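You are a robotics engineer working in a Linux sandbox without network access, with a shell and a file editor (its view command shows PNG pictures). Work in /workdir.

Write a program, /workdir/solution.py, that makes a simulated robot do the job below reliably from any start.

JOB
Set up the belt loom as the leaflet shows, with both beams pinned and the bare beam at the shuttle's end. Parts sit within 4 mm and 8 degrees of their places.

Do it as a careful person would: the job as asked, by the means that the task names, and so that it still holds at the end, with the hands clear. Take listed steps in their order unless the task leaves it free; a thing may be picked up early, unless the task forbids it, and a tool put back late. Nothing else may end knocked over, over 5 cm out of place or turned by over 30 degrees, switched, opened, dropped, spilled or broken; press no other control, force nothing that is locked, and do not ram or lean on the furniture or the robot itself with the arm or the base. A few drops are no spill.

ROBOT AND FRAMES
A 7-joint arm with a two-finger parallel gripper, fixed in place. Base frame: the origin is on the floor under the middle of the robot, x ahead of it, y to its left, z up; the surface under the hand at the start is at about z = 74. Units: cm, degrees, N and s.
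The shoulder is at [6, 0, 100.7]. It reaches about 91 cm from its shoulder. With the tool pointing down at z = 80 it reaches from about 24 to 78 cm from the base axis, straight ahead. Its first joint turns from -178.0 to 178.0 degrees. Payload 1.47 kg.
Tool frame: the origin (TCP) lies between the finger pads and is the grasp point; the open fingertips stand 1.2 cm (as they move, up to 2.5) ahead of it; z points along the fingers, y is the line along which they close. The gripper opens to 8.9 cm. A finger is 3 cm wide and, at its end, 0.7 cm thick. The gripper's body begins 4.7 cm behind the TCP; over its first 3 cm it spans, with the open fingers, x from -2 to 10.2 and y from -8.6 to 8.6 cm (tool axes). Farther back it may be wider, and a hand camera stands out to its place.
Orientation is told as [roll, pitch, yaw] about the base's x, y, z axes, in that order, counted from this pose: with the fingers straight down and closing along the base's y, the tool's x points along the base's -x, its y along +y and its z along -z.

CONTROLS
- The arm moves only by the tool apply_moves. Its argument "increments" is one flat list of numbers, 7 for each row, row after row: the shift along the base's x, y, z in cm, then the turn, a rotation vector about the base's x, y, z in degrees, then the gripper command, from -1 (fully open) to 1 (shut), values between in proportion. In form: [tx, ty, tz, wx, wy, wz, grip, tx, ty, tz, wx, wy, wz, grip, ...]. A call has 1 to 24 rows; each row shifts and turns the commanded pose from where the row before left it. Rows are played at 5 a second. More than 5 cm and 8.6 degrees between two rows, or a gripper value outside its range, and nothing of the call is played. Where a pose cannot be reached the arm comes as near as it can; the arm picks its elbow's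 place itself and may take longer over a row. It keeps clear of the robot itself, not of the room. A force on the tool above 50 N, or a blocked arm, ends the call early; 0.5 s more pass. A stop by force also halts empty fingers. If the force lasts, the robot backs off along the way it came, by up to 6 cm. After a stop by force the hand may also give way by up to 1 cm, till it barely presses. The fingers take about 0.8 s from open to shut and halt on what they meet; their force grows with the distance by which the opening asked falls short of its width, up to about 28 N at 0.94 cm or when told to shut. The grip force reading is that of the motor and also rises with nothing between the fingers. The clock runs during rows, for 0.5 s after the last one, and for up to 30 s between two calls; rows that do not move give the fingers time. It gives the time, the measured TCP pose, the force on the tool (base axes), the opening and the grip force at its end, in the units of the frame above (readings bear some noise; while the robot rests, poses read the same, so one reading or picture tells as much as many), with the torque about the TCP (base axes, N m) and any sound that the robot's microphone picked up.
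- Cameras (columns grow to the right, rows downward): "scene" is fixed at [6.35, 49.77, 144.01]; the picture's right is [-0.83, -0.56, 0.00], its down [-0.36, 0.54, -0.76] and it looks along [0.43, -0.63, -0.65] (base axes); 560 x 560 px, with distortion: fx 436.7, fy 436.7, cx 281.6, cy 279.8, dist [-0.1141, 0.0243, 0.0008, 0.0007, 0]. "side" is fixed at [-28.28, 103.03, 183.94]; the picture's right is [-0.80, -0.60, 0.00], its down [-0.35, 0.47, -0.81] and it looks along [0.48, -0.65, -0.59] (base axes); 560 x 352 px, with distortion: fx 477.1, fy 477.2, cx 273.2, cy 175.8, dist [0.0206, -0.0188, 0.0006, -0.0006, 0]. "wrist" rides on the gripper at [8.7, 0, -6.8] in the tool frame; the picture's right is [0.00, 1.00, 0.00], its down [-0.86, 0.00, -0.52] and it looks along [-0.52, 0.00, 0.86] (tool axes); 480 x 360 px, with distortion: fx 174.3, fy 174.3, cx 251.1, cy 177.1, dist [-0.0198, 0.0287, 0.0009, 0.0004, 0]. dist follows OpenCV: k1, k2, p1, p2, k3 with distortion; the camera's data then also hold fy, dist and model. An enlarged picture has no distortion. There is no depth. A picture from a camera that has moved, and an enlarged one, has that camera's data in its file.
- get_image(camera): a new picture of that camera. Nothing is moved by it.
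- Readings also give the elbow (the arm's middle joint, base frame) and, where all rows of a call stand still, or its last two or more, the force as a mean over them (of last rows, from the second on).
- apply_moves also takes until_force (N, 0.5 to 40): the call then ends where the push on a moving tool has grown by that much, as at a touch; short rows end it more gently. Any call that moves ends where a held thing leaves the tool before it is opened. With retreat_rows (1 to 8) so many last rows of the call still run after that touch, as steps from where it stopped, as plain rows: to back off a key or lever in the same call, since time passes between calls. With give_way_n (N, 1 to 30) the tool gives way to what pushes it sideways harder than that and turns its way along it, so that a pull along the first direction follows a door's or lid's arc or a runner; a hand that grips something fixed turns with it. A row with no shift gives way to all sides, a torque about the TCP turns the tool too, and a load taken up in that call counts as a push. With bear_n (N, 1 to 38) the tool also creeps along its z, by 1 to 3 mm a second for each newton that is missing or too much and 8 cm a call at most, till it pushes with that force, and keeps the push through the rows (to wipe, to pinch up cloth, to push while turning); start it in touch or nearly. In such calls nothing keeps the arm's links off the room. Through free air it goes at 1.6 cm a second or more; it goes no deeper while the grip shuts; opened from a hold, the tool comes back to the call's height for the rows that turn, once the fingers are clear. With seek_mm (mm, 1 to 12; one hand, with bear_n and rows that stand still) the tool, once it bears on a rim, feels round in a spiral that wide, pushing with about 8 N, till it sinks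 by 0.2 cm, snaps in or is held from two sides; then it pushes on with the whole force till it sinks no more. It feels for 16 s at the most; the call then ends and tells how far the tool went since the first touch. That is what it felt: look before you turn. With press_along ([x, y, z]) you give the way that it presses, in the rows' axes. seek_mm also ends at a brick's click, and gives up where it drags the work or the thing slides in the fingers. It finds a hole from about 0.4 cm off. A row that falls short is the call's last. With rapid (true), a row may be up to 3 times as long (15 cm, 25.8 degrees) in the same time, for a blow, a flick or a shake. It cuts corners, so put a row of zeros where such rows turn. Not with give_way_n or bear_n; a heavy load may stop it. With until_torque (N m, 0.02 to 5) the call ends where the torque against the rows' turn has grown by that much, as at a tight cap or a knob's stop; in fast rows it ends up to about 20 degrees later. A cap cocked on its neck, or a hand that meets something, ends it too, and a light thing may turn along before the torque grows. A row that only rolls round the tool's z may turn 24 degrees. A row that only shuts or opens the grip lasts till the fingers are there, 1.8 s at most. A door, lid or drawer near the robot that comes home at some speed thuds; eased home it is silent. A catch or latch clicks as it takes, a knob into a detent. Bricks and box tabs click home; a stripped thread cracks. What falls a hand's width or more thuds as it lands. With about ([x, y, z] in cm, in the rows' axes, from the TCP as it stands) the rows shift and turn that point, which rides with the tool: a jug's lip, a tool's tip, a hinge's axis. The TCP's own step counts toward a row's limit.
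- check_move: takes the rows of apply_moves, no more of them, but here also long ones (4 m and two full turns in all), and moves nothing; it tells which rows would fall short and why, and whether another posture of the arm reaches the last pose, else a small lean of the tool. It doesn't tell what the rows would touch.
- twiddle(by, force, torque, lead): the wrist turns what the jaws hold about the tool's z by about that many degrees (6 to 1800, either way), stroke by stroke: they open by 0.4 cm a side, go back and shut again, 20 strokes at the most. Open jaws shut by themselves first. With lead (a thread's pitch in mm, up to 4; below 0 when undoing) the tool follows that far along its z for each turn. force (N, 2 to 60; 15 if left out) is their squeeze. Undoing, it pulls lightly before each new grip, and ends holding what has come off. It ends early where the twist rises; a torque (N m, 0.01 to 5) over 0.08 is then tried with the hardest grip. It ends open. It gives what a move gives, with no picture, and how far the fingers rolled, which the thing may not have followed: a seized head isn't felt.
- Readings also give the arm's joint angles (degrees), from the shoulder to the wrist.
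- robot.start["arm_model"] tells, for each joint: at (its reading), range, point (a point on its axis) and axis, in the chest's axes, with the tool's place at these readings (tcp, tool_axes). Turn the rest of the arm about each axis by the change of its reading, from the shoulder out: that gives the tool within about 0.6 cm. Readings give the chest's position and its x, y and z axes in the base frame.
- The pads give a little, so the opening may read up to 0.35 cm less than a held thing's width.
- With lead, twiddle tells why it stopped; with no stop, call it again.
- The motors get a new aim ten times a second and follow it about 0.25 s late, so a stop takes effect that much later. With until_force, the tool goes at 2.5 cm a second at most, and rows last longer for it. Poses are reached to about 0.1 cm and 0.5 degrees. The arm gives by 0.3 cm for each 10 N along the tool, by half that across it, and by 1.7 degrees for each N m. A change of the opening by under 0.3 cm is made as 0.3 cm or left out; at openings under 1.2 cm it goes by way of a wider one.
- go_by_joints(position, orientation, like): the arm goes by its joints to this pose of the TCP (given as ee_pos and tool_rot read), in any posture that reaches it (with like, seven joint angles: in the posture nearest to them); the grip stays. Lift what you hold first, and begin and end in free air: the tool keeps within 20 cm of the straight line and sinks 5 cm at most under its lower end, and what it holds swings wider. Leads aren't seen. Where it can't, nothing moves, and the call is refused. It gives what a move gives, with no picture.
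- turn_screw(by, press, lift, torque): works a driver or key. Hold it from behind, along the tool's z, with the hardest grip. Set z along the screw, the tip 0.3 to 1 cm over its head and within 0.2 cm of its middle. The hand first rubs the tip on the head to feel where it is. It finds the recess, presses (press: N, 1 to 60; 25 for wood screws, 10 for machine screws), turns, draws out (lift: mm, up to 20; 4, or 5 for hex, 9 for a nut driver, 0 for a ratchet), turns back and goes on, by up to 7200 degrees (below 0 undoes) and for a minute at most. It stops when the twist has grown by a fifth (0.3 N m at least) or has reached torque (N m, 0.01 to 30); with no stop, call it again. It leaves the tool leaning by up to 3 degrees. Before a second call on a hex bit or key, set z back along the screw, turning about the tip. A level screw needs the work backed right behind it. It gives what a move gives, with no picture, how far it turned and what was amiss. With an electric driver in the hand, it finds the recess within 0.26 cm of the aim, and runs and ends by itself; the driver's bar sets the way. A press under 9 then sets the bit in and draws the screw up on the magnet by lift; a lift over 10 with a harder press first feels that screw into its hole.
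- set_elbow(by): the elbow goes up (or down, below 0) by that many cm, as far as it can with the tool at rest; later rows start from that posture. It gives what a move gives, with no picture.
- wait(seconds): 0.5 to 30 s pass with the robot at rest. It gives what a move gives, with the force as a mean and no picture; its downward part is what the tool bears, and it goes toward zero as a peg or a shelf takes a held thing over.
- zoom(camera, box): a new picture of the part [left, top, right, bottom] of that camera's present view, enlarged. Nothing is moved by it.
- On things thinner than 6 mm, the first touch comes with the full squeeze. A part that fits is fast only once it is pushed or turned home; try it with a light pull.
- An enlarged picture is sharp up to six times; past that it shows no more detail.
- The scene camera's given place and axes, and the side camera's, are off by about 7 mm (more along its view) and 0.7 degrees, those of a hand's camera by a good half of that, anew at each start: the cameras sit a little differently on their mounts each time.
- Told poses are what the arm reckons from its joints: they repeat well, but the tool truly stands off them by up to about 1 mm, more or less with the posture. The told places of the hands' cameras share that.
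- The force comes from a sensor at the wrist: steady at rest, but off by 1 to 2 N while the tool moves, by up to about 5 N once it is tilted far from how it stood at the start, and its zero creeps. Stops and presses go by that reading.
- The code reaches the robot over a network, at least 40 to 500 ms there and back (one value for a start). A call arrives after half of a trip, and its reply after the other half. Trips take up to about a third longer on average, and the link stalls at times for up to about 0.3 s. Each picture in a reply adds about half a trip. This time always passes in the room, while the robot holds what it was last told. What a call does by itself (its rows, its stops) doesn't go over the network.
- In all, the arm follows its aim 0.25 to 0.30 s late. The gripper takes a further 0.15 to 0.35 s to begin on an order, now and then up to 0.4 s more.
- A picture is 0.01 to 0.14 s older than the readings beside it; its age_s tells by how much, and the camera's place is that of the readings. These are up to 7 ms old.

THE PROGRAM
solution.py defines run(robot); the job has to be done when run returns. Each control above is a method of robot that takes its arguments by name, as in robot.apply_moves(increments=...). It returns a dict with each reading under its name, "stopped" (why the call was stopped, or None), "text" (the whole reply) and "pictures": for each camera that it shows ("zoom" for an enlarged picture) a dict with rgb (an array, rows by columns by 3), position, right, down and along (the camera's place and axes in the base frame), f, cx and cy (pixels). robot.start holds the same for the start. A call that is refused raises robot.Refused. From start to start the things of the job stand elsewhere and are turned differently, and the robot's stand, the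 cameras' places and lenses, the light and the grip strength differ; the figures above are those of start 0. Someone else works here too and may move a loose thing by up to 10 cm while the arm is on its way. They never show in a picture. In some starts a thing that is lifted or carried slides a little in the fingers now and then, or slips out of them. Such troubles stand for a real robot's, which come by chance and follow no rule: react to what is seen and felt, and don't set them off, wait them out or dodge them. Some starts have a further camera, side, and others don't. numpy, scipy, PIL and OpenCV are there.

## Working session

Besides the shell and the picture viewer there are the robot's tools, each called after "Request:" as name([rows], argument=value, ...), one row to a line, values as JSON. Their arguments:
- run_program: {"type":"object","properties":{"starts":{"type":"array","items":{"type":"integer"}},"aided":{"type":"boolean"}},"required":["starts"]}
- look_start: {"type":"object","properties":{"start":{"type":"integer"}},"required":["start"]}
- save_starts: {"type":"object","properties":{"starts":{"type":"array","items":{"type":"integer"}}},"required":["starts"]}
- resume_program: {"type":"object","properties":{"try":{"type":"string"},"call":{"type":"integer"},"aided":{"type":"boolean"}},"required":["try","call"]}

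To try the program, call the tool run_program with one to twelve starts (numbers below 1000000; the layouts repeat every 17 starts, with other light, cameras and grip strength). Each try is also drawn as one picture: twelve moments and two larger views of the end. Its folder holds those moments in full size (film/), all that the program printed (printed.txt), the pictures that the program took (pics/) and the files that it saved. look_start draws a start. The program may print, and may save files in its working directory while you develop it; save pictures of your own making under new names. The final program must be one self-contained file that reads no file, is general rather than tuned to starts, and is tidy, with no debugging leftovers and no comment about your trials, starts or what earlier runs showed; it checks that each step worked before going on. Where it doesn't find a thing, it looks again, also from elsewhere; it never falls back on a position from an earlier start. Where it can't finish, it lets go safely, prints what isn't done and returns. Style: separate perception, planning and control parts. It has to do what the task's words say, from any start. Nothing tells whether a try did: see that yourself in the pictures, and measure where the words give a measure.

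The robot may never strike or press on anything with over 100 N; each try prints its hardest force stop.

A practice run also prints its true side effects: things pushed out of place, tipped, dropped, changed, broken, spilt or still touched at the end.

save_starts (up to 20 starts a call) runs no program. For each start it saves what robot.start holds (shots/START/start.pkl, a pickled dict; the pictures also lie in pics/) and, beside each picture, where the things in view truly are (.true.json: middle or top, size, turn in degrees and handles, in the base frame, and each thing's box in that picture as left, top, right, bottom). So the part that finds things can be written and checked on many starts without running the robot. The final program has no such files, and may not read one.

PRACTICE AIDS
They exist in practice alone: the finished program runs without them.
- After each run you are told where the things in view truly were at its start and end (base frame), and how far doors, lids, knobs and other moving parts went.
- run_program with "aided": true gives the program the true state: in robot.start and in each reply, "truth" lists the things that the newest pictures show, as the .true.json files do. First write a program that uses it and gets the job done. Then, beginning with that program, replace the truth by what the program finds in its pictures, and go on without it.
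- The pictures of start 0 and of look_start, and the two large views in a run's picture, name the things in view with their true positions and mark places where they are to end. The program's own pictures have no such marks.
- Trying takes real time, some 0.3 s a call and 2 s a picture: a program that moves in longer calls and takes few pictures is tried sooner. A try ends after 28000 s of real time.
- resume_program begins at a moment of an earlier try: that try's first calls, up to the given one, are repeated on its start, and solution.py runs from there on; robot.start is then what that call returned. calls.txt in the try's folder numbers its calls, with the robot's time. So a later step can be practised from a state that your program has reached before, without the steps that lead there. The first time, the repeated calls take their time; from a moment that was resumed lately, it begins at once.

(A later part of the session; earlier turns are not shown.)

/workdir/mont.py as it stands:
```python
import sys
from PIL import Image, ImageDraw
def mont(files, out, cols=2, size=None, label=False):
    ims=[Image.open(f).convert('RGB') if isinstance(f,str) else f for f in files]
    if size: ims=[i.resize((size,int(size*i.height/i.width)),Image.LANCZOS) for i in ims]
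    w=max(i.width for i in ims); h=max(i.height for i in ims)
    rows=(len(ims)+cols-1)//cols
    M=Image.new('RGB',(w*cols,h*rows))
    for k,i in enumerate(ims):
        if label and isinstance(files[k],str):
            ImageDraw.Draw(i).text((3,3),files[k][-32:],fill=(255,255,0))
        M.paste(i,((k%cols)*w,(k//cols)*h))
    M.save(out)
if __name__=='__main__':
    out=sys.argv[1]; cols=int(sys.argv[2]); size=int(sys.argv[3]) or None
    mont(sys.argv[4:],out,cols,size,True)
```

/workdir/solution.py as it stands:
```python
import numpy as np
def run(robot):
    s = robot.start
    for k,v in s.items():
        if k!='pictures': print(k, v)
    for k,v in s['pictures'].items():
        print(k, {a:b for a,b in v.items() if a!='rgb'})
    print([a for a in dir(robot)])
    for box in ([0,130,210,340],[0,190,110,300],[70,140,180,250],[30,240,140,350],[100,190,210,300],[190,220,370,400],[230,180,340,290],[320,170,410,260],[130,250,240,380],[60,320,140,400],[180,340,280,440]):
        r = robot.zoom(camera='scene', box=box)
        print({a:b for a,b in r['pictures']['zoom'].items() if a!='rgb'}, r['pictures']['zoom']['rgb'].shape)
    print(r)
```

View /tmp/a.png

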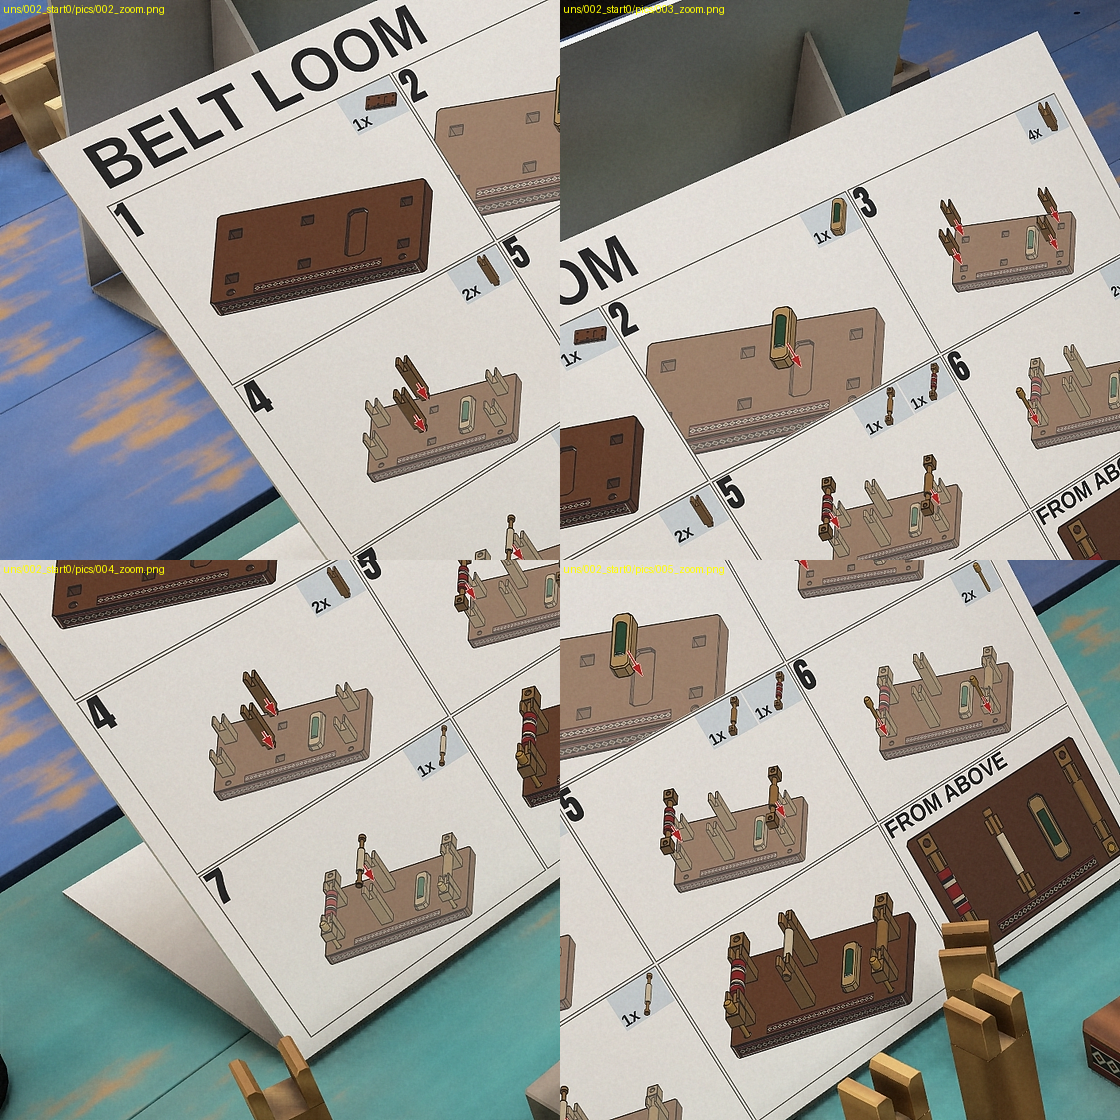

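View /tmp/b.png

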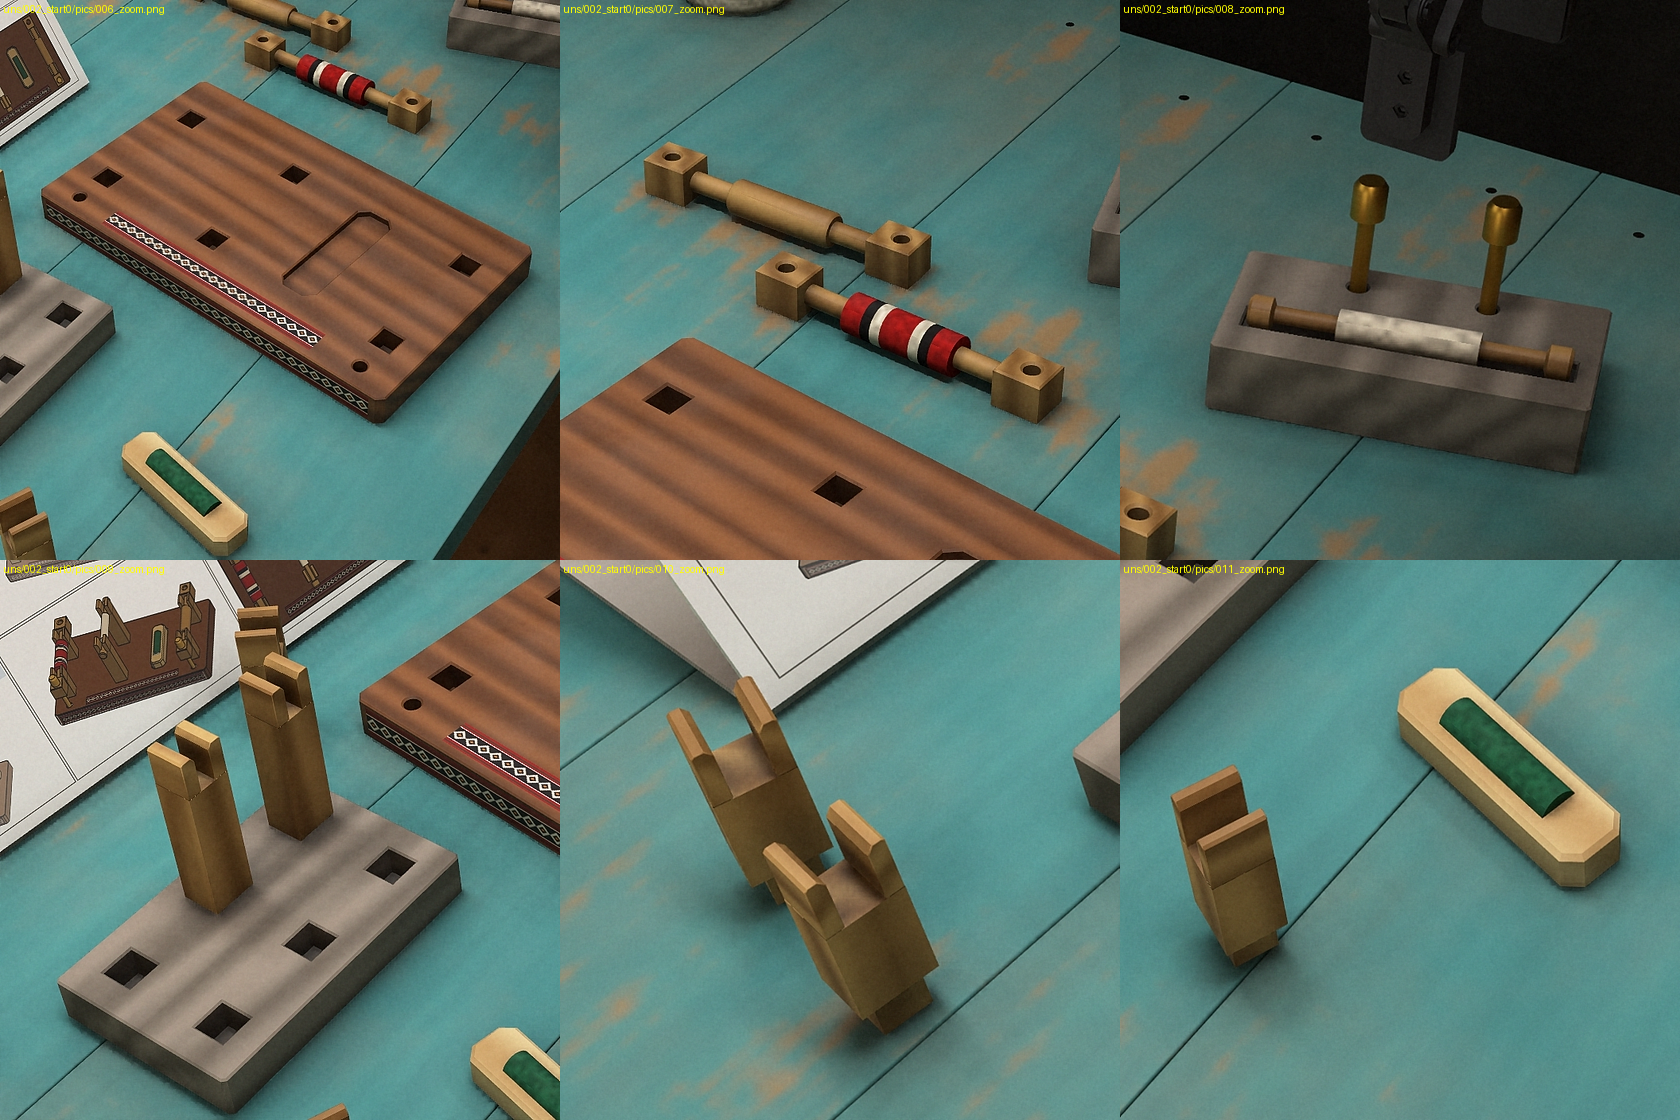

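```bash
cd /workdir && python3 mont.py /tmp/a.png 3 0 shots/{1,2,3,4,5,6}/pics/000_scene.png; python3 mont.py /tmp/b.png 4 480 shots/{7,8,9,10,11,12,13,14,15,16}/pics/000_scene.png
python3 - <<'EOF'
import json,pickle,glob
for s in range(17):
    d=pickle.load(open(f'shots/{s}/start.pkl','rb'))
    print('==',s,d['ee_pos'],d['tool_rot'],d['joint angles'],d['chest position'], list(d['pictures']), d['pictures']['scene']['position'], d['pictures']['scene']['f'],d['pictures']['wrist']['f'])
    th={}
    for f in glob.glob(f'shots/{s}/pics/*.true.json'):
        for t in json.load(open(f))['things']:
            th[(t['name'],tuple(t['centre']))]=t
    print('; '.join(f"{t['name']} {t['centre']} {t['yaw']:.0f}"+(f" tilt{t['tilt']}" if t['tilt'] else '') for k,t in sorted(th.items())))
    print(set((t['name'],tuple(t['size'])) for t in th.values()) if s<0 else '')
EOF
```

```text
== 0 [35.3, -29.82, 101.55] [0.0, 0.0, 0.0] [-45.3, -11.5, -0.2, 121.1, 0.0, 70.3, 134.6] [-0.0, -0.01, 100.67] ['scene', 'wrist', 'side'] [  6.35  49.77 144.01] 436.7 174.3
bare beam [67.0, -37.6, 75.2] -90; brass pin [40.8, -52.0, 78.9] -75; brass pin [46.6, -50.4, 78.9] -75; heddle rod [42.6, -47.4, 77.9] -75; loom base [48.2, -12.5, 75.3] 174; pin rack [43.0, -48.8, 75.8] -75; red warp beam [55.1, -31.5, 75.2] -93; short post [43.8, 20.3, 77.8] 157; short post [62.6, 26.9, 77.8] 83; short post [69.0, 25.5, 77.8] -108; short post [69.9, -2.7, 77.8] 130; tall post [61.3, 4.0, 80.8] -90; tall post [61.3, 10.0, 80.8] -90; weaving shuttle [40.2, 10.5, 75.2] -103

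== 1 [43.33, 13.03, 106.08] [0.0, 0.0, 0.1] [92.1, -35.1, -55.0, 116.6, -28.1, 85.9, -135.1] [0.01, -0.01, 100.71] ['scene', 'wrist', 'side'] [ -9.99  51.31 158.28] 502.1 174.3
bare beam [51.1, -21.9, 75.2] -81; brass pin [56.5, -36.2, 78.9] -98; brass pin [62.5, -37.1, 78.9] -98; heddle rod [60.1, -32.7, 77.9] -98; leaflet [77.6, 7.2, 87.3] -84; loom base [45.0, -1.3, 75.3] -177; post rack [50.0, 30.5, 75.3] -99; red warp beam [39.0, -15.3, 75.2] -95; short post [39.1, 24.3, 77.8] -74; short post [42.5, 13.9, 77.8] 151; short post [50.0, 49.5, 77.8] 147; short post [60.3, 28.0, 77.8] -178; tall post [52.0, 24.1, 80.8] -99; tall post [53.0, 30.0, 80.8] -99; weaving shuttle [37.4, 41.0, 75.2] 40

== 2 [43.75, -30.67, 102.65] [-0.1, 0.0, 0.1] [-35.0, 1.4, -4.1, 105.5, 0.1, 73.0, 140.8] [-0.01, -0.02, 100.7] ['scene', 'wrist', 'side'] [ -1.08  43.51 152.59] 466.5 174.3
bare beam [51.2, -37.4, 75.2] -92; brass pin [45.5, -50.7, 78.9] -75; brass pin [51.3, -49.1, 78.9] -75; heddle rod [47.3, -46.0, 77.9] -75; loom base [45.5, -11.7, 75.3] 5; pin rack [47.7, -47.5, 75.8] -75; red warp beam [50.0, -27.7, 75.2] 104; short post [46.1, 34.4, 77.8] -129; short post [56.8, 35.3, 77.8] -62; short post [63.1, 3.2, 77.8] -31; short post [69.5, 4.9, 77.8] -35; tall post [60.5, 16.2, 80.8] -85; tall post [61.0, 10.2, 80.8] -85; weaving shuttle [38.4, 15.3, 75.2] -4

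== 3 [46.62, 2.35, 102.7] [-0.1, 0.0, 0.1] [85.5, -41.6, -62.0, 119.0, -36.2, 84.9, -145.4] [-0.0, -0.0, 100.7] ['scene', 'wrist', 'side'] [ 33.96  81.33 140.71] 498.0 174.3
bare beam [60.4, -17.6, 75.2] -90; brass pin [63.6, -34.9, 78.9] -107; brass pin [69.4, -36.7, 78.9] -107; heddle rod [67.7, -32.0, 77.9] -107; leaflet [83.8, 7.0, 87.3] -93; loom base [48.5, 3.0, 75.3] 11; post rack [56.1, 31.2, 75.3] -93; red warp beam [55.5, -12.8, 75.2] -90; short post [43.4, 19.1, 77.8] 66; short post [65.2, 18.8, 77.8] 15; short post [66.8, 26.1, 77.8] -36; short post [68.3, 43.3, 77.8] 37; tall post [58.8, 25.1, 80.8] -93; tall post [59.1, 31.1, 80.8] -93; weaving shuttle [40.0, 41.1, 75.2] 116

== 4 [38.09, 8.85, 106.14] [0.0, 0.0, 0.0] [65.2, -37.8, -35.9, 127.2, -21.2, 85.2, -142.8] [0.0, 0.0, 100.71] ['scene', 'wrist', 'side'] [ 20.8   66.61 156.91] 500.7 174.3
bare beam [51.3, -14.1, 75.2] -90; brass pin [59.6, -33.1, 78.9] -96; brass pin [65.5, -33.8, 78.9] -96; heddle rod [63.0, -29.5, 77.9] -96; loom base [48.4, 5.2, 75.3] -5; post rack [53.6, 30.2, 75.3] -99; red warp beam [60.0, -8.8, 75.2] -89; short post [42.2, 39.5, 77.8] 6; short post [46.8, 44.6, 77.8] 84; short post [61.1, 47.6, 77.8] -160; short post [63.4, 43.2, 77.8] -178; tall post [55.7, 23.8, 80.8] -99; tall post [56.6, 29.8, 80.8] -99; weaving shuttle [39.4, 27.7, 75.2] 150

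== 5 [44.42, 19.41, 108.55] [-0.1, 0.1, 0.0] [65.4, -11.4, -34.3, 107.3, -6.5, 82.3, -147.6] [-0.0, -0.01, 100.7] ['scene', 'wrist', 'side'] [ 15.02 -55.05 161.64] 552.5 174.3
bare beam [55.1, -31.9, 75.2] -91; brass pin [53.9, -44.6, 78.9] -81; brass pin [59.8, -43.7, 78.9] -81; heddle rod [56.2, -40.2, 77.9] -81; loom base [54.8, -4.3, 75.3] -88; post rack [55.9, 25.9, 75.3] -93; red warp beam [40.6, -26.5, 75.2] -87; short post [33.2, 12.8, 77.8] -148; short post [43.2, 32.4, 77.8] 72; short post [65.3, 16.2, 77.8] -55; short post [71.5, 24.3, 77.8] -131; tall post [58.6, 19.7, 80.8] -93; tall post [58.9, 25.7, 80.8] -93; weaving shuttle [33.4, -4.2, 75.2] -14

== 6 [40.77, 21.87, 107.38] [0.0, -0.1, 0.0] [54.3, -14.2, -19.3, 113.3, -4.7, 80.1, -143.7] [0.01, 0.0, 100.69] ['scene', 'wrist', 'side'] [ 10.55 101.39 158.44] 663.7 174.3
bare beam [48.0, -20.9, 75.2] -88; brass pin [42.2, -33.4, 78.9] -83; brass pin [48.1, -32.7, 78.9] -83; heddle rod [44.7, -29.1, 77.9] -83; loom base [50.6, 6.7, 75.3] -91; post rack [52.0, 34.0, 75.3] -90; red warp beam [53.1, -14.3, 75.2] -83; short post [34.5, 15.1, 77.8] 139; short post [41.3, 33.3, 77.8] 51; short post [63.9, 13.2, 77.8] 150; short post [69.4, 35.9, 77.8] -82; tall post [55.0, 28.0, 80.8] -90; tall post [55.0, 34.0, 80.8] -90; weaving shuttle [29.0, 28.1, 75.2] -124

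== 7 [45.76, -7.02, 101.49] [0.0, 0.0, 0.1] [-38.3, -15.8, 25.3, 123.7, 7.1, 70.8, 163.7] [-0.01, 0.0, 100.7] ['scene', 'wrist', 'side'] [ -1.06 -68.78 156.35] 505.5 174.3
bare beam [45.5, -39.2, 75.2] -99; brass pin [55.1, -51.0, 78.9] -101; brass pin [61.0, -52.2, 78.9] -101; heddle rod [58.8, -47.7, 77.9] -101; leaflet [76.6, -6.8, 87.3] -83; loom base [50.3, -9.5, 75.3] -91; post rack [48.2, 23.5, 75.3] -100; red warp beam [42.6, -31.6, 75.2] -97; short post [25.1, -1.6, 77.8] -161; short post [30.9, -0.6, 77.8] 23; short post [60.1, 13.9, 77.8] -123; short post [61.5, 24.0, 77.8] -54; tall post [50.1, 17.0, 80.8] -100; tall post [51.2, 22.9, 80.8] -100; weaving shuttle [33.6, 22.0, 75.2] -123

== 8 [47.41, 7.42, 104.78] [0.0, 0.1, 0.0] [91.0, -34.3, -62.9, 113.9, -30.2, 84.3, -143.8] [0.01, 0.01, 100.71] ['scene', 'wrist', 'side'] [ 16.84  61.33 145.23] 500.3 174.3
bare beam [50.4, -33.6, 75.2] -90; brass pin [38.8, -47.3, 78.9] -107; brass pin [44.5, -49.1, 78.9] -107; heddle rod [42.8, -44.4, 77.9] -107; leaflet [77.9, -1.3, 87.3] -96; loom base [36.5, -5.6, 75.3] -92; post rack [49.7, 23.7, 75.3] -79; red warp beam [49.6, -26.2, 75.2] -84; short post [50.4, 2.4, 77.8] 92; short post [55.1, -0.6, 77.8] -64; short post [61.6, 14.0, 77.8] 153; short post [61.7, 30.6, 77.8] -9; tall post [52.6, 24.3, 80.8] -79; tall post [53.8, 18.4, 80.8] -79; weaving shuttle [35.5, 22.7, 75.2] -59

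== 9 [41.92, -6.05, 107.73] [0.0, -0.1, 0.2] [-85.6, -45.6, 50.4, 118.3, 33.6, 93.9, 137.0] [0.03, -0.03, 100.7] ['scene', 'wrist', 'side'] [ 26.28  71.82 136.63] 565.0 174.3
bare beam [48.1, -37.2, 75.2] -92; brass pin [50.0, -52.4, 78.9] -58; brass pin [55.1, -49.2, 78.9] -58; heddle rod [50.5, -47.4, 77.9] -58; loom base [45.4, -10.6, 75.3] 160; post rack [55.1, 16.7, 75.3] -82; red warp beam [41.2, -29.6, 75.2] 86; short post [48.8, 35.1, 77.8] -150; short post [62.7, 31.9, 75.1] -16 tilt90; short post [67.4, 12.2, 77.8] -125; short post [67.5, 25.5, 77.8] 132; tall post [58.1, 17.1, 80.8] -82; tall post [58.9, 11.2, 80.8] -82; weaving shuttle [38.7, 19.8, 75.2] 48

== 10 [40.18, 23.0, 106.49] [0.0, 0.0, 0.1] [48.9, -13.5, -13.2, 114.6, -3.1, 78.5, -143.3] [-0.01, 0.0, 100.7] ['scene', 'wrist', 'side'] [ 20.12 -61.26 157.16] 496.3 174.3
bare beam [48.0, -27.5, 75.2] -90; brass pin [37.8, -39.5, 78.9] -123; brass pin [42.8, -42.7, 78.9] -123; heddle rod [42.5, -37.7, 77.9] -123; loom base [41.8, 3.9, 75.3] -157; post rack [49.1, 30.1, 75.3] -85; red warp beam [37.0, -20.4, 75.2] -110; short post [47.0, 44.6, 75.2] 89 tilt90; short post [59.2, 31.9, 77.8] -111; short post [60.5, 22.9, 77.8] 121; short post [70.8, 34.2, 77.8] -88; tall post [52.1, 30.3, 80.8] -85; tall post [52.6, 24.3, 80.8] -85; weaving shuttle [31.3, 27.4, 75.2] 21

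== 11 [38.23, 37.3, 108.17] [0.0, 0.0, 0.0] [48.8, 2.9, 0.4, 94.8, 0.0, 82.3, -130.8] [0.0, 0.0, 100.69] ['scene', 'wrist', 'side'] [  8.85 -47.23 155.31] 534.9 174.3
bare beam [60.2, -22.7, 75.2] -86; brass pin [46.7, -34.6, 78.9] -108; brass pin [52.4, -36.5, 78.9] -108; heddle rod [50.8, -31.8, 77.9] -108; loom base [55.3, 4.8, 75.3] -91; post rack [61.5, 37.5, 75.3] -110; red warp beam [60.6, -17.6, 75.2] -87; short post [35.0, 25.1, 77.8] -19; short post [38.9, 31.5, 77.8] -152; short post [40.3, -9.9, 77.8] 44; short post [69.4, 14.1, 77.8] 129; tall post [62.3, 30.9, 80.8] -110; tall post [64.3, 36.5, 80.8] -110; weaving shuttle [39.8, 15.0, 75.2] 164

== 12 [37.66, 10.9, 106.11] [0.0, 0.0, 0.1] [68.4, -37.2, -35.9, 127.0, -20.8, 84.9, -139.7] [-0.0, -0.01, 100.71] ['scene', 'wrist', 'side'] [ -7.84  54.8  147.23] 464.0 174.3
bare beam [50.5, -35.1, 75.2] -85; brass pin [38.3, -45.8, 78.9] -91; brass pin [44.3, -45.9, 78.9] -91; heddle rod [41.4, -41.9, 77.9] -91; loom base [42.0, -11.7, 75.3] 172; post rack [51.8, 14.9, 75.3] -95; red warp beam [49.1, -27.3, 75.2] -91; short post [29.6, 27.6, 77.8] -58; short post [32.1, 12.0, 77.8] -2; short post [52.4, 30.2, 77.8] 167; short post [58.3, 34.7, 77.8] 95; tall post [54.2, 8.7, 80.8] -95; tall post [54.8, 14.6, 80.8] -95; weaving shuttle [32.3, 18.9, 75.2] -105

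== 13 [27.11, -27.94, 108.84] [-0.2, 0.1, -0.1] [-52.6, -24.7, -0.2, 121.0, -0.3, 83.7, 127.4] [-0.02, 0.02, 100.68] ['scene', 'wrist', 'side'] [ 18.16  47.97 156.15] 458.2 174.3
bare beam [59.0, -39.1, 75.2] -94; brass pin [45.2, -51.8, 78.9] -96; brass pin [51.2, -52.4, 78.9] -96; heddle rod [48.6, -48.1, 77.9] -96; loom base [49.7, -8.0, 75.3] -24; pin rack [48.4, -49.6, 75.8] -96; red warp beam [55.4, -30.0, 75.2] -91; short post [35.5, 13.4, 77.8] 45; short post [57.8, 34.0, 77.8] 44; short post [69.0, 12.5, 77.8] 52; short post [77.6, 24.7, 77.8] -98; tall post [61.1, 18.9, 80.8] -88; tall post [61.4, 12.9, 80.8] -88; weaving shuttle [44.7, 27.0, 75.2] -155

== 14 [33.73, 33.84, 98.68] [0.0, 0.0, 0.0] [50.4, -6.8, 0.2, 121.1, 0.0, 65.7, -129.4] [-0.01, -0.03, 100.7] ['scene', 'wrist', 'side'] [  7.48 -40.65 162.6 ] 527.4 174.3
bare beam [46.6, -23.3, 75.2] -86; brass pin [44.5, -35.6, 78.9] -122; brass pin [49.7, -38.8, 78.9] -122; heddle rod [49.2, -33.8, 77.9] -122; loom base [46.7, -1.3, 75.3] -173; post rack [57.8, 24.6, 75.3] -87; red warp beam [46.8, -17.6, 75.2] -94; short post [31.4, 19.8, 77.8] -159; short post [34.6, 34.6, 77.8] -13; short post [45.6, 17.3, 75.2] 26 tilt90; short post [54.1, 50.9, 77.8] -77; tall post [60.8, 24.7, 80.8] -87; tall post [61.0, 18.7, 80.8] -87; weaving shuttle [42.2, 21.7, 75.2] -87

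== 15 [45.8, -6.94, 99.53] [0.0, -0.1, 0.1] [-96.7, -50.1, 64.7, 123.0, 44.1, 85.7, 132.7] [-0.0, 0.02, 100.71] ['scene', 'wrist', 'side'] [ 19.84  60.87 160.68] 505.3 174.3
bare beam [48.2, -17.8, 75.2] -87; brass pin [39.3, -29.4, 78.9] -100; brass pin [45.2, -30.4, 78.9] -100; heddle rod [42.9, -26.0, 77.9] -100; leaflet [75.1, 5.7, 87.3] -93; loom base [43.7, 10.0, 75.3] 29; pin rack [42.7, -27.5, 75.8] -100; red warp beam [51.6, -11.3, 75.2] -80; short post [27.3, 34.5, 77.8] 91; short post [33.1, 34.6, 77.8] -4; short post [38.8, 45.9, 77.8] -137; short post [60.9, 30.2, 77.8] -31; tall post [53.9, 31.7, 80.8] -90; tall post [53.9, 37.7, 80.8] -90; weaving shuttle [40.4, 36.4, 75.2] -3

== 16 [41.24, 17.49, 106.9] [0.0, 0.0, 0.1] [72.3, -22.0, -37.8, 116.8, -13.5, 81.2, -141.3] [-0.02, -0.01, 100.71] ['scene', 'wrist', 'side'] [ 13.45 -56.47 146.93] 539.7 174.3
bare beam [55.9, -27.8, 75.2] -84; brass pin [51.9, -40.9, 78.9] -80; brass pin [57.7, -39.8, 78.9] -80; heddle rod [54.1, -36.4, 77.9] -80; loom base [57.6, -0.4, 75.3] -82; post rack [60.4, 28.9, 75.3] -91; red warp beam [62.1, -22.1, 75.2] -91; short post [50.3, 42.3, 77.8] -51; short post [72.7, -4.2, 77.8] -108; short post [74.1, 17.5, 77.8] 67; short post [76.7, 27.7, 77.8] 172; tall post [63.3, 22.8, 80.8] -91; tall post [63.4, 28.8, 80.8] -91; weaving shuttle [41.6, 22.9, 75.2] 117
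```

View /tmp/a.png

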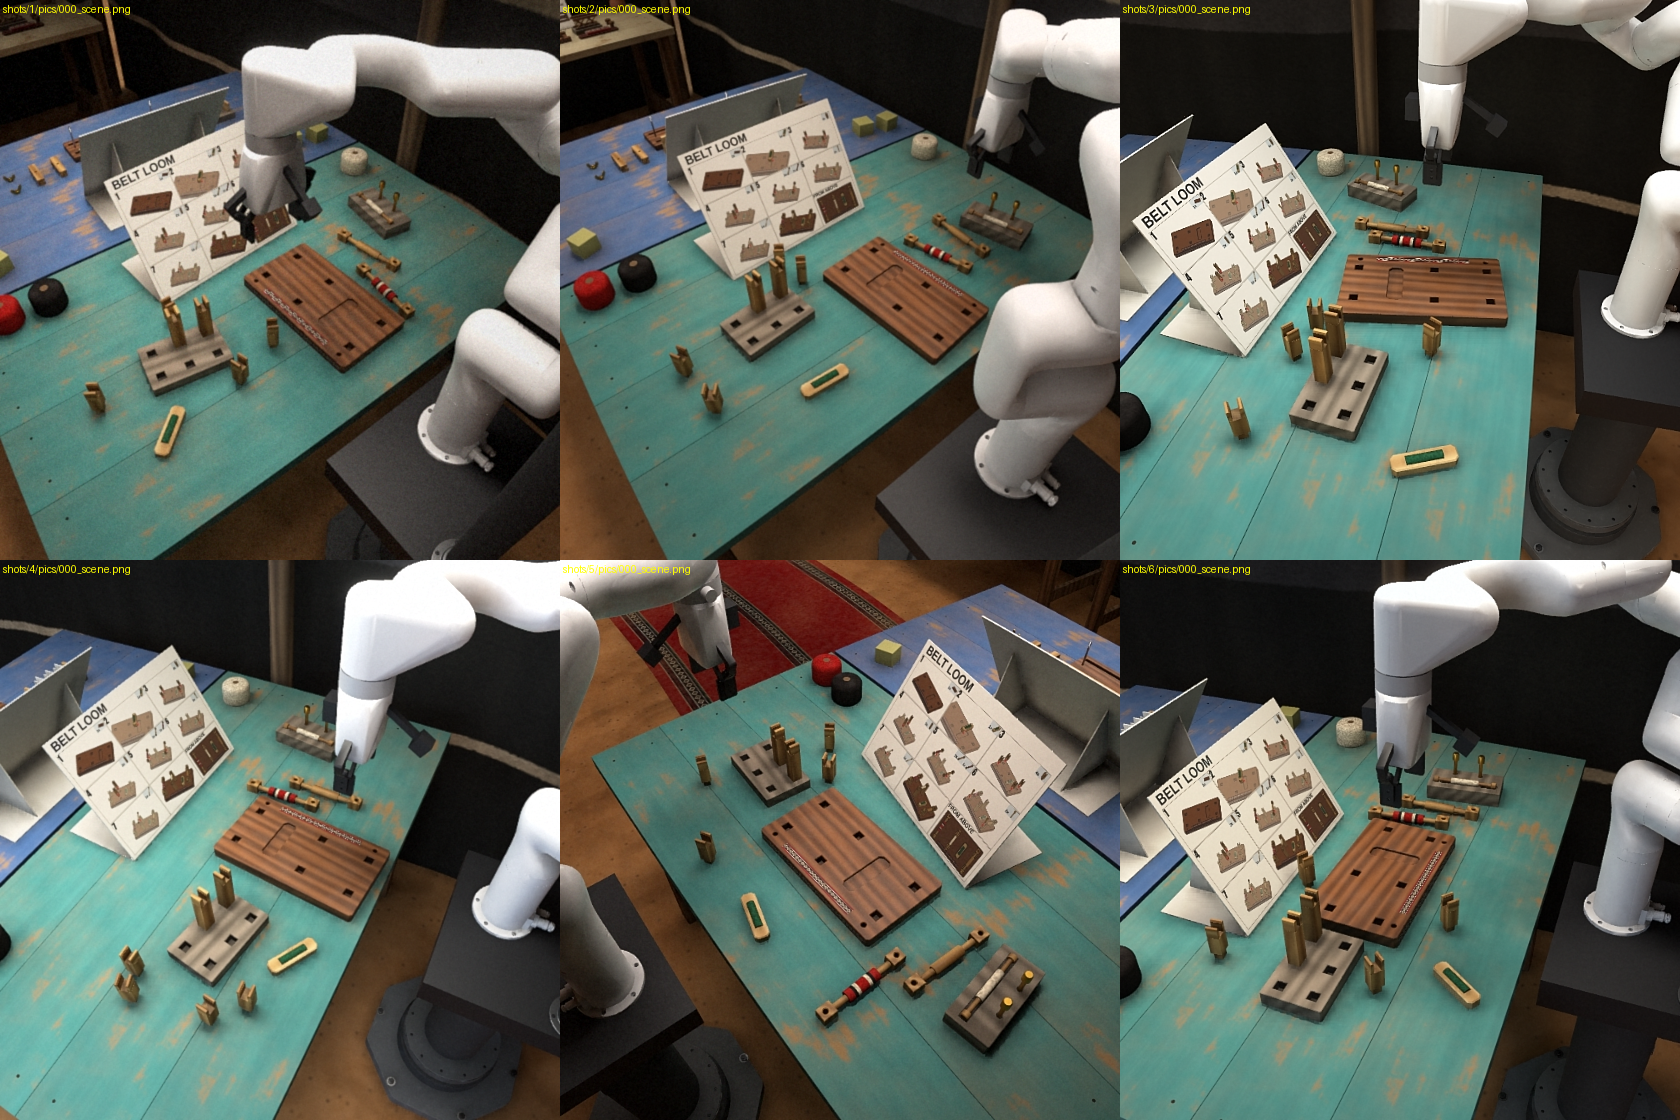

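View /tmp/b.png

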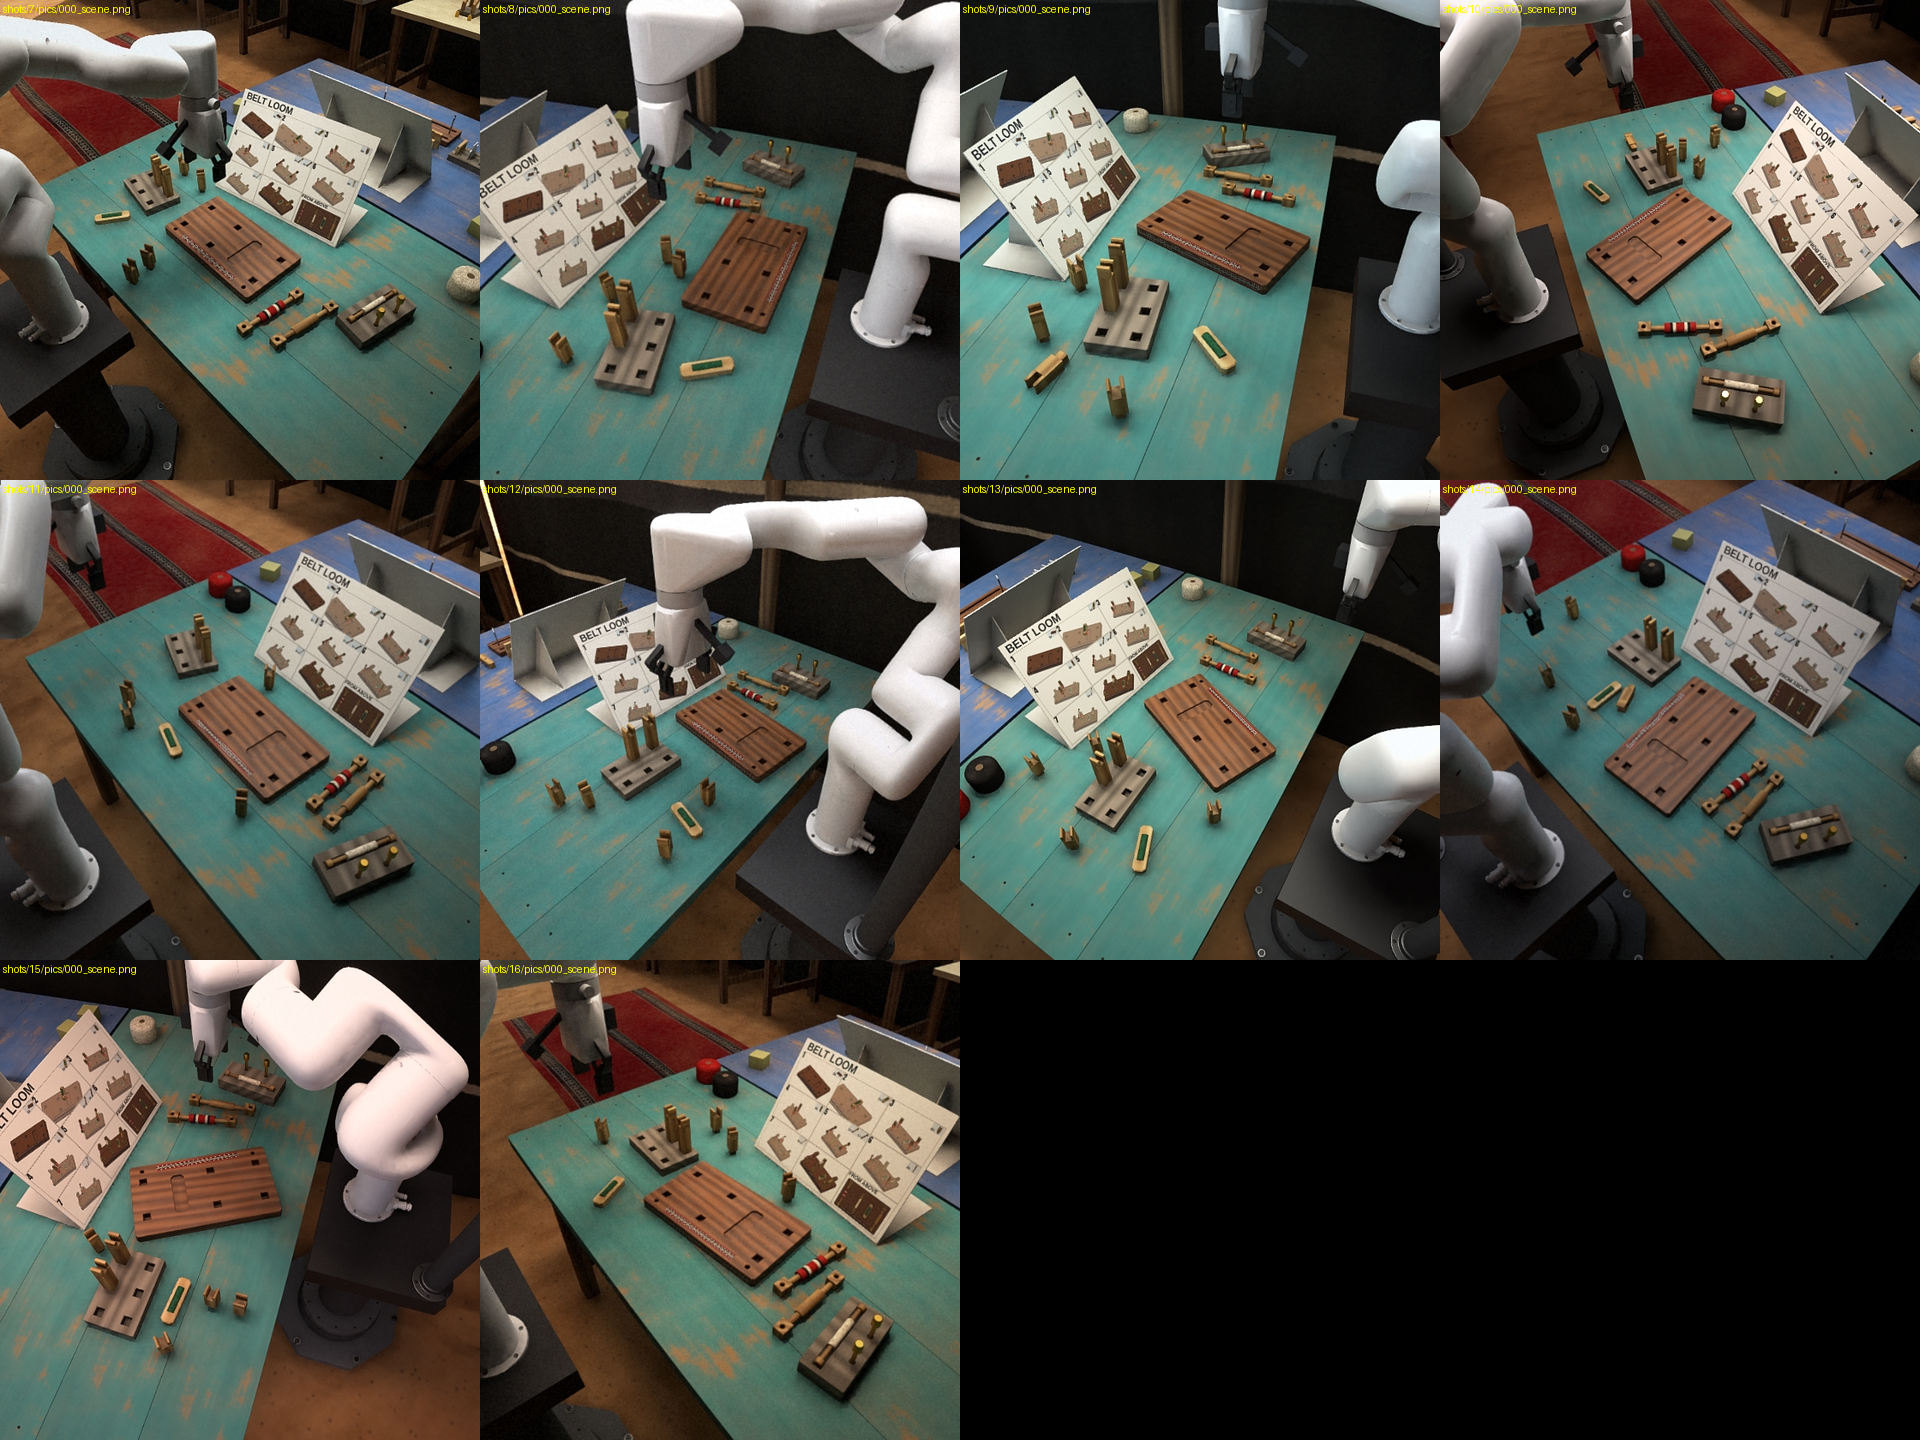

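```bash
cd /workdir && mkdir -p dev && cat > dev/base.py <<'EOF'
import numpy as np, pickle, time, os, sys
from scipy.spatial.transform import Rotation as Rot
R0=np.diag([-1.,1.,-1.])
def rot_of(rpy): return Rot.from_euler('xyz',rpy,degrees=True).as_matrix()@R0
def rpy_of(R): return Rot.from_matrix(R@R0.T).as_euler('xyz',degrees=True)
def down(yaw,tilt=0): return Rot.from_euler('z',yaw,degrees=True).as_matrix()@R0@Rot.from_euler('y',tilt,degrees=True).as_matrix()
class Arm:
    def __init__(s,robot):
        s.r=robot; s.last=robot.start; s.grip=-1; s.shots=[]
    @property
    def p(s): return np.array(s.last['ee_pos'])
    @property
    def R(s): return rot_of(s.last['tool_rot'])
    def show(s,tag=''):
        l=s.last; print(tag,'t',l['t'],l['ee_pos'],l['tool_rot'],'F',l['force'],'T',l['torque'],'w',l['width'],l['grip_force'],l['joint angles'],l['stopped'])
    def rows(s,rows,**k):
        s.last=s.r.apply_moves(increments=[float(x) for r in rows for x in r],**k); return s.last
    def move(s,p=None,R=None,grip=None,step=4.5,**k):
        if grip is not None: s.grip=grip
        d=(np.array(p,float)-s.p) if p is not None else np.zeros(3)
        w=Rot.from_matrix(R@s.R.T).as_rotvec(degrees=True) if R is not None else np.zeros(3)
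        n=int(max(1,np.ceil(np.linalg.norm(d)/step),np.ceil(np.linalg.norm(w)/8)))
        rows=[list(d/n)+list(w/n)+[s.grip]]*n
        for i in range(0,n,24):
            s.rows(rows[i:i+24],**k)
            if s.last['stopped']: break
        return s.last
    def joints(s,p,R):
        az=np.degrees(np.arctan2(p[1],p[0]-6)); yaw=np.degrees(np.arctan2(-R[0,1],R[1,1]))
        j7=(180+az-yaw+180)%360-180
        s.last=s.r.go_by_joints(position=[float(x) for x in p],orientation=[float(x) for x in rpy_of(R)],like=[float(az),0,0,105,0,70,float(np.clip(j7,-170,170))])
    def zoom(s,P,rad,cam='wrist',tag=''):
        c=s.r.start['pictures'][cam]
        if cam=='wrist':
            Rs=rot_of(s.r.start['tool_rot']); ps=np.array(s.r.start['ee_pos'])
            M=s.R@Rs.T; pos=s.p+M@(c['position']-ps); ax=[M@c[k] for k in('right','down','along')]
        else: pos=c['position']; ax=[c[k] for k in('right','down','along')]
        q=np.array(ax)@(np.array(P)-pos); x=q[:2]/q[2]; r2=x@x; x=x*(1+c['dist'][0]*r2+c['dist'][1]*r2*r2)
        u=c['f']*x+[c['cx'],c['cy']]; h=c['f']*rad/q[2]
        H,W=c['rgb'].shape[:2]
        box=[int(max(0,u[0]-h)),int(max(0,u[1]-h)),int(min(W,u[0]+h)),int(min(H,u[1]+h))]
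        r=s.r.zoom(camera=cam,box=box); pic=r['pictures']['zoom']
        print('zoom',tag,box,r['text'],pic['rgb'].shape,pic['f'],pic['cx'],pic['cy'])
        s.shots.append(dict(pic=pic,cam=cam,p=s.p,R=s.R,tag=tag,q=s.last['joint angles'],truth=r.get('truth'),width=s.last['width'])); return pic
    def save(s,name): pickle.dump(s.shots,open(name,'wb'))
EOF
cat dev/base.py > solution.py; cat >> solution.py <<'EOF'
def look(a,P,yaw,dist,rad,tilt=0,tag=''):
    R=down(yaw,tilt); along=R@np.array([-.35,0,.937]); cam=np.array(P)-along*dist
    p=cam-R@np.array([8.7,0,-6.8])
    try: a.joints(p,R)
    except a.r.Refused as e: print('refused',e); return
    a.show(tag); a.zoom(P,rad,tag=tag)
def run(robot):
    print(os.getcwd(), os.listdir('.'), os.path.exists('/workdir/dev/base.py'), sys.version)
    t=time.process_time(); A=np.random.rand(1000,1000); A@A; print('mm',time.process_time()-t)
    a=Arm(robot)
    a.move(a.p+[0,0,5]); print(a.last['text'], list(a.last['pictures']), list(a.last))
    B=[48.2,-12.5,76.6]
    for yaw in (60,120,180,240,300):
        look(a,B,yaw,30,19,tag='base')
        c,s_=np.cos(np.radians(174)),np.sin(np.radians(174))
        for (x,y) in ((13,-6),(-13,-6),(13,5),(-13,5)):
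            a.zoom([B[0]+c*x-s_*y,B[1]+s_*x+c*y,76.6],7,tag='hole')
    a.save('d0.pkl')
EOF
```

```text
(no output)
```

Request:
run_program(starts=[0], aided=true)

```text
start 0: the program ran to its end; ended at 14 s after 31 calls; force stops 0; side effects: none; picture: runs/003_start0/film.png
truly, at the start (base frame, cm): loom base middle [48.2, -12.5, 75.3], turned 174.0 degrees; short post middle [43.8, 20.3, 77.8], turned 157.0 degrees; short post middle [69.0, 25.5, 77.8], turned -108.0 degrees; short post middle [69.9, -2.7, 77.8], turned 130.0 degrees; short post middle [62.6, 26.9, 77.8], turned 83.0 degrees; tall post middle [61.3, 10.0, 80.8], turned -90.0 degrees; tall post middle [61.3, 4.0, 80.8], turned -90.0 degrees; red warp beam middle [55.1, -31.5, 75.2], turned -93.0 degrees; bare beam middle [67.0, -37.6, 75.2], turned -90.0 degrees; heddle rod middle [42.6, -47.4, 77.9], turned -75.0 degrees; brass pin middle [40.8, -52.0, 78.9], turned -75.0 degrees; brass pin middle [46.6, -50.4, 78.9], turned -75.0 degrees; weaving shuttle middle [40.2, 10.5, 75.2], turned -103.0 degrees; pin rack middle [43.0, -48.8, 75.8], turned -75.0 degrees
truly, at the end (base frame, cm): loom base middle [48.2, -12.5, 75.3], turned 174.0 degrees; short post middle [43.8, 20.3, 77.8], turned 157.0 degrees; short post middle [69.0, 25.5, 77.8], turned -108.0 degrees; short post middle [69.9, -2.7, 77.8], turned 130.0 degrees; short post middle [62.6, 26.9, 77.8], turned 83.0 degrees; tall post middle [61.3, 10.0, 80.8], turned -90.0 degrees; tall post middle [61.3, 4.0, 80.8], turned -90.0 degrees; red warp beam middle [55.1, -31.5, 75.2], turned -93.0 degrees; bare beam middle [67.0, -37.6, 75.2], turned -90.0 degrees; heddle rod middle [42.6, -47.4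, 77.9], turned -75.0 degrees; brass pin middle [40.8, -52.0, 78.9], turned -75.0 degrees; brass pin middle [46.6, -50.4, 78.9], turned -75.0 degrees; weaving shuttle middle [40.2, 10.5, 75.2], turned -103.0 degrees; post rack middle [58.3, 10.0, 75.3], turned -90.0 degrees; leaflet middle [83.7, 0.5, 87.3], turned -92.0 degrees; pin rack middle [43.0, -48.8, 75.8], turned -75.0 degrees
 167, 318, 235] 5.26 times; it has an f, cx and cy of its own (358, 480, 3) 916.5 66.5 53.2
zoom hole [119, 84, 206, 171] 4.10 times; it has an f, cx and cy of its own (358, 480, 3) 714.6 604.0 383.5
zoom hole [286, 123, 364, 201] 4.58 times; it has an f, cx and cy of its own (358, 480, 3) 798.8 -99.3 248.8
zoom hole [140, 9, 245, 113] 3.47 times; it has an f, cx and cy of its own (358, 480, 3) 605.2 444.1 581.4
base t 8.8 [50.0, -12.5, 97.93] [0.0, 0.2, 180.0] F [-0.4, -0.1, -0.1] T [0.02, -0.06, -0.01] w 8.88 0.1 [-22.5, -2.9, 6.5, 118.1, 0.4, 64.5, -16.2] None
zoom base [138, 32, 363, 257] 1.59 times; it has an f, cx and cy of its own (358, 480, 3) 277.3 241.0 231.1
zoom hole [181, 167, 249, 235] 5.26 times; it has an f, cx and cy of its own (358, 480, 3) 916.5 430.4 53.2
zoom hole [160, 0, 268, 99] 3.68 times; it has an f, cx and cy of its own (358, 480, 3) 641.6 377.2 646.9
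zoom hole [234, 172, 301, 239] 5.34 times; it has an f, cx and cy of its own (358, 480, 3) 930.5 152.3 27.2
zoom hole [245, 2, 350, 108] 3.43 times; it has an f, cx and cy of its own (358, 480, 3) 597.1 80.6 596.0
base t 11.2 [49.09, -10.94, 97.91] [0.1, 0.2, -119.7] F [0.2, -0.2, -0.2] T [0.02, 0.04, -0.01] w 8.88 0.1 [-19.3, -5.3, 4.8, 120.8, 0.6, 64.3, -75.0] None
zoom base [138, 32, 362, 257] 1.59 times; it has an f, cx and cy of its own (358, 480, 3) 277.3 241.7 231.1
zoom hole [124, 102, 207, 185] 4.30 times; it has an f, cx and cy of its own (358, 480, 3) 749.0 608.7 324.3
zoom hole [268, 19, 370, 121] 3.53 times; it has an f, cx and cy of its own (358, 480, 3) 614.6 0.4 556.7
zoom hole [165, 156, 236, 227] 5.03 times; it has an f, cx and cy of its own (358, 480, 3) 877.0 495.1 106.5
zoom hole [291, 99, 375, 182] 4.30 times; it has an f, cx and cy of its own (358, 480, 3) 749.0 -112.3 337.1
base t 13.5 [47.26, -11.0, 97.91] [0.0, -0.2, -60.0] F [0.2, 0.4, -0.5] T [-0.06, 0.04, -0.01] w 8.88 0.2 [-8.6, -8.6, -5.9, 124.3, -1.1, 64.2, -133.9] None
zoom base [138, 31, 363, 256] 1.59 times; it has an f, cx and cy of its own (358, 480, 3) 277.1 241.0 232.6
zoom hole [144, 0, 251, 106] 3.43 times; it has an f, cx and cy of its own (358, 480, 3) 597.7 424.4 602.9
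zoom hole [290, 119, 369, 198] 4.52 times; it has an f, cx and cy of its own (358, 480, 3) 788.5 -115.5 263.7
zoom hole [121, 78, 210, 166] 4.05 times; it has an f, cx and cy of its own (358, 480, 3) 706.4 587.7 403.5
zoom hole [254, 164, 322, 232] 5.27 times; it has an f, cx and cy of its own (358, 480, 3) 917.8 45.3 68.9
```

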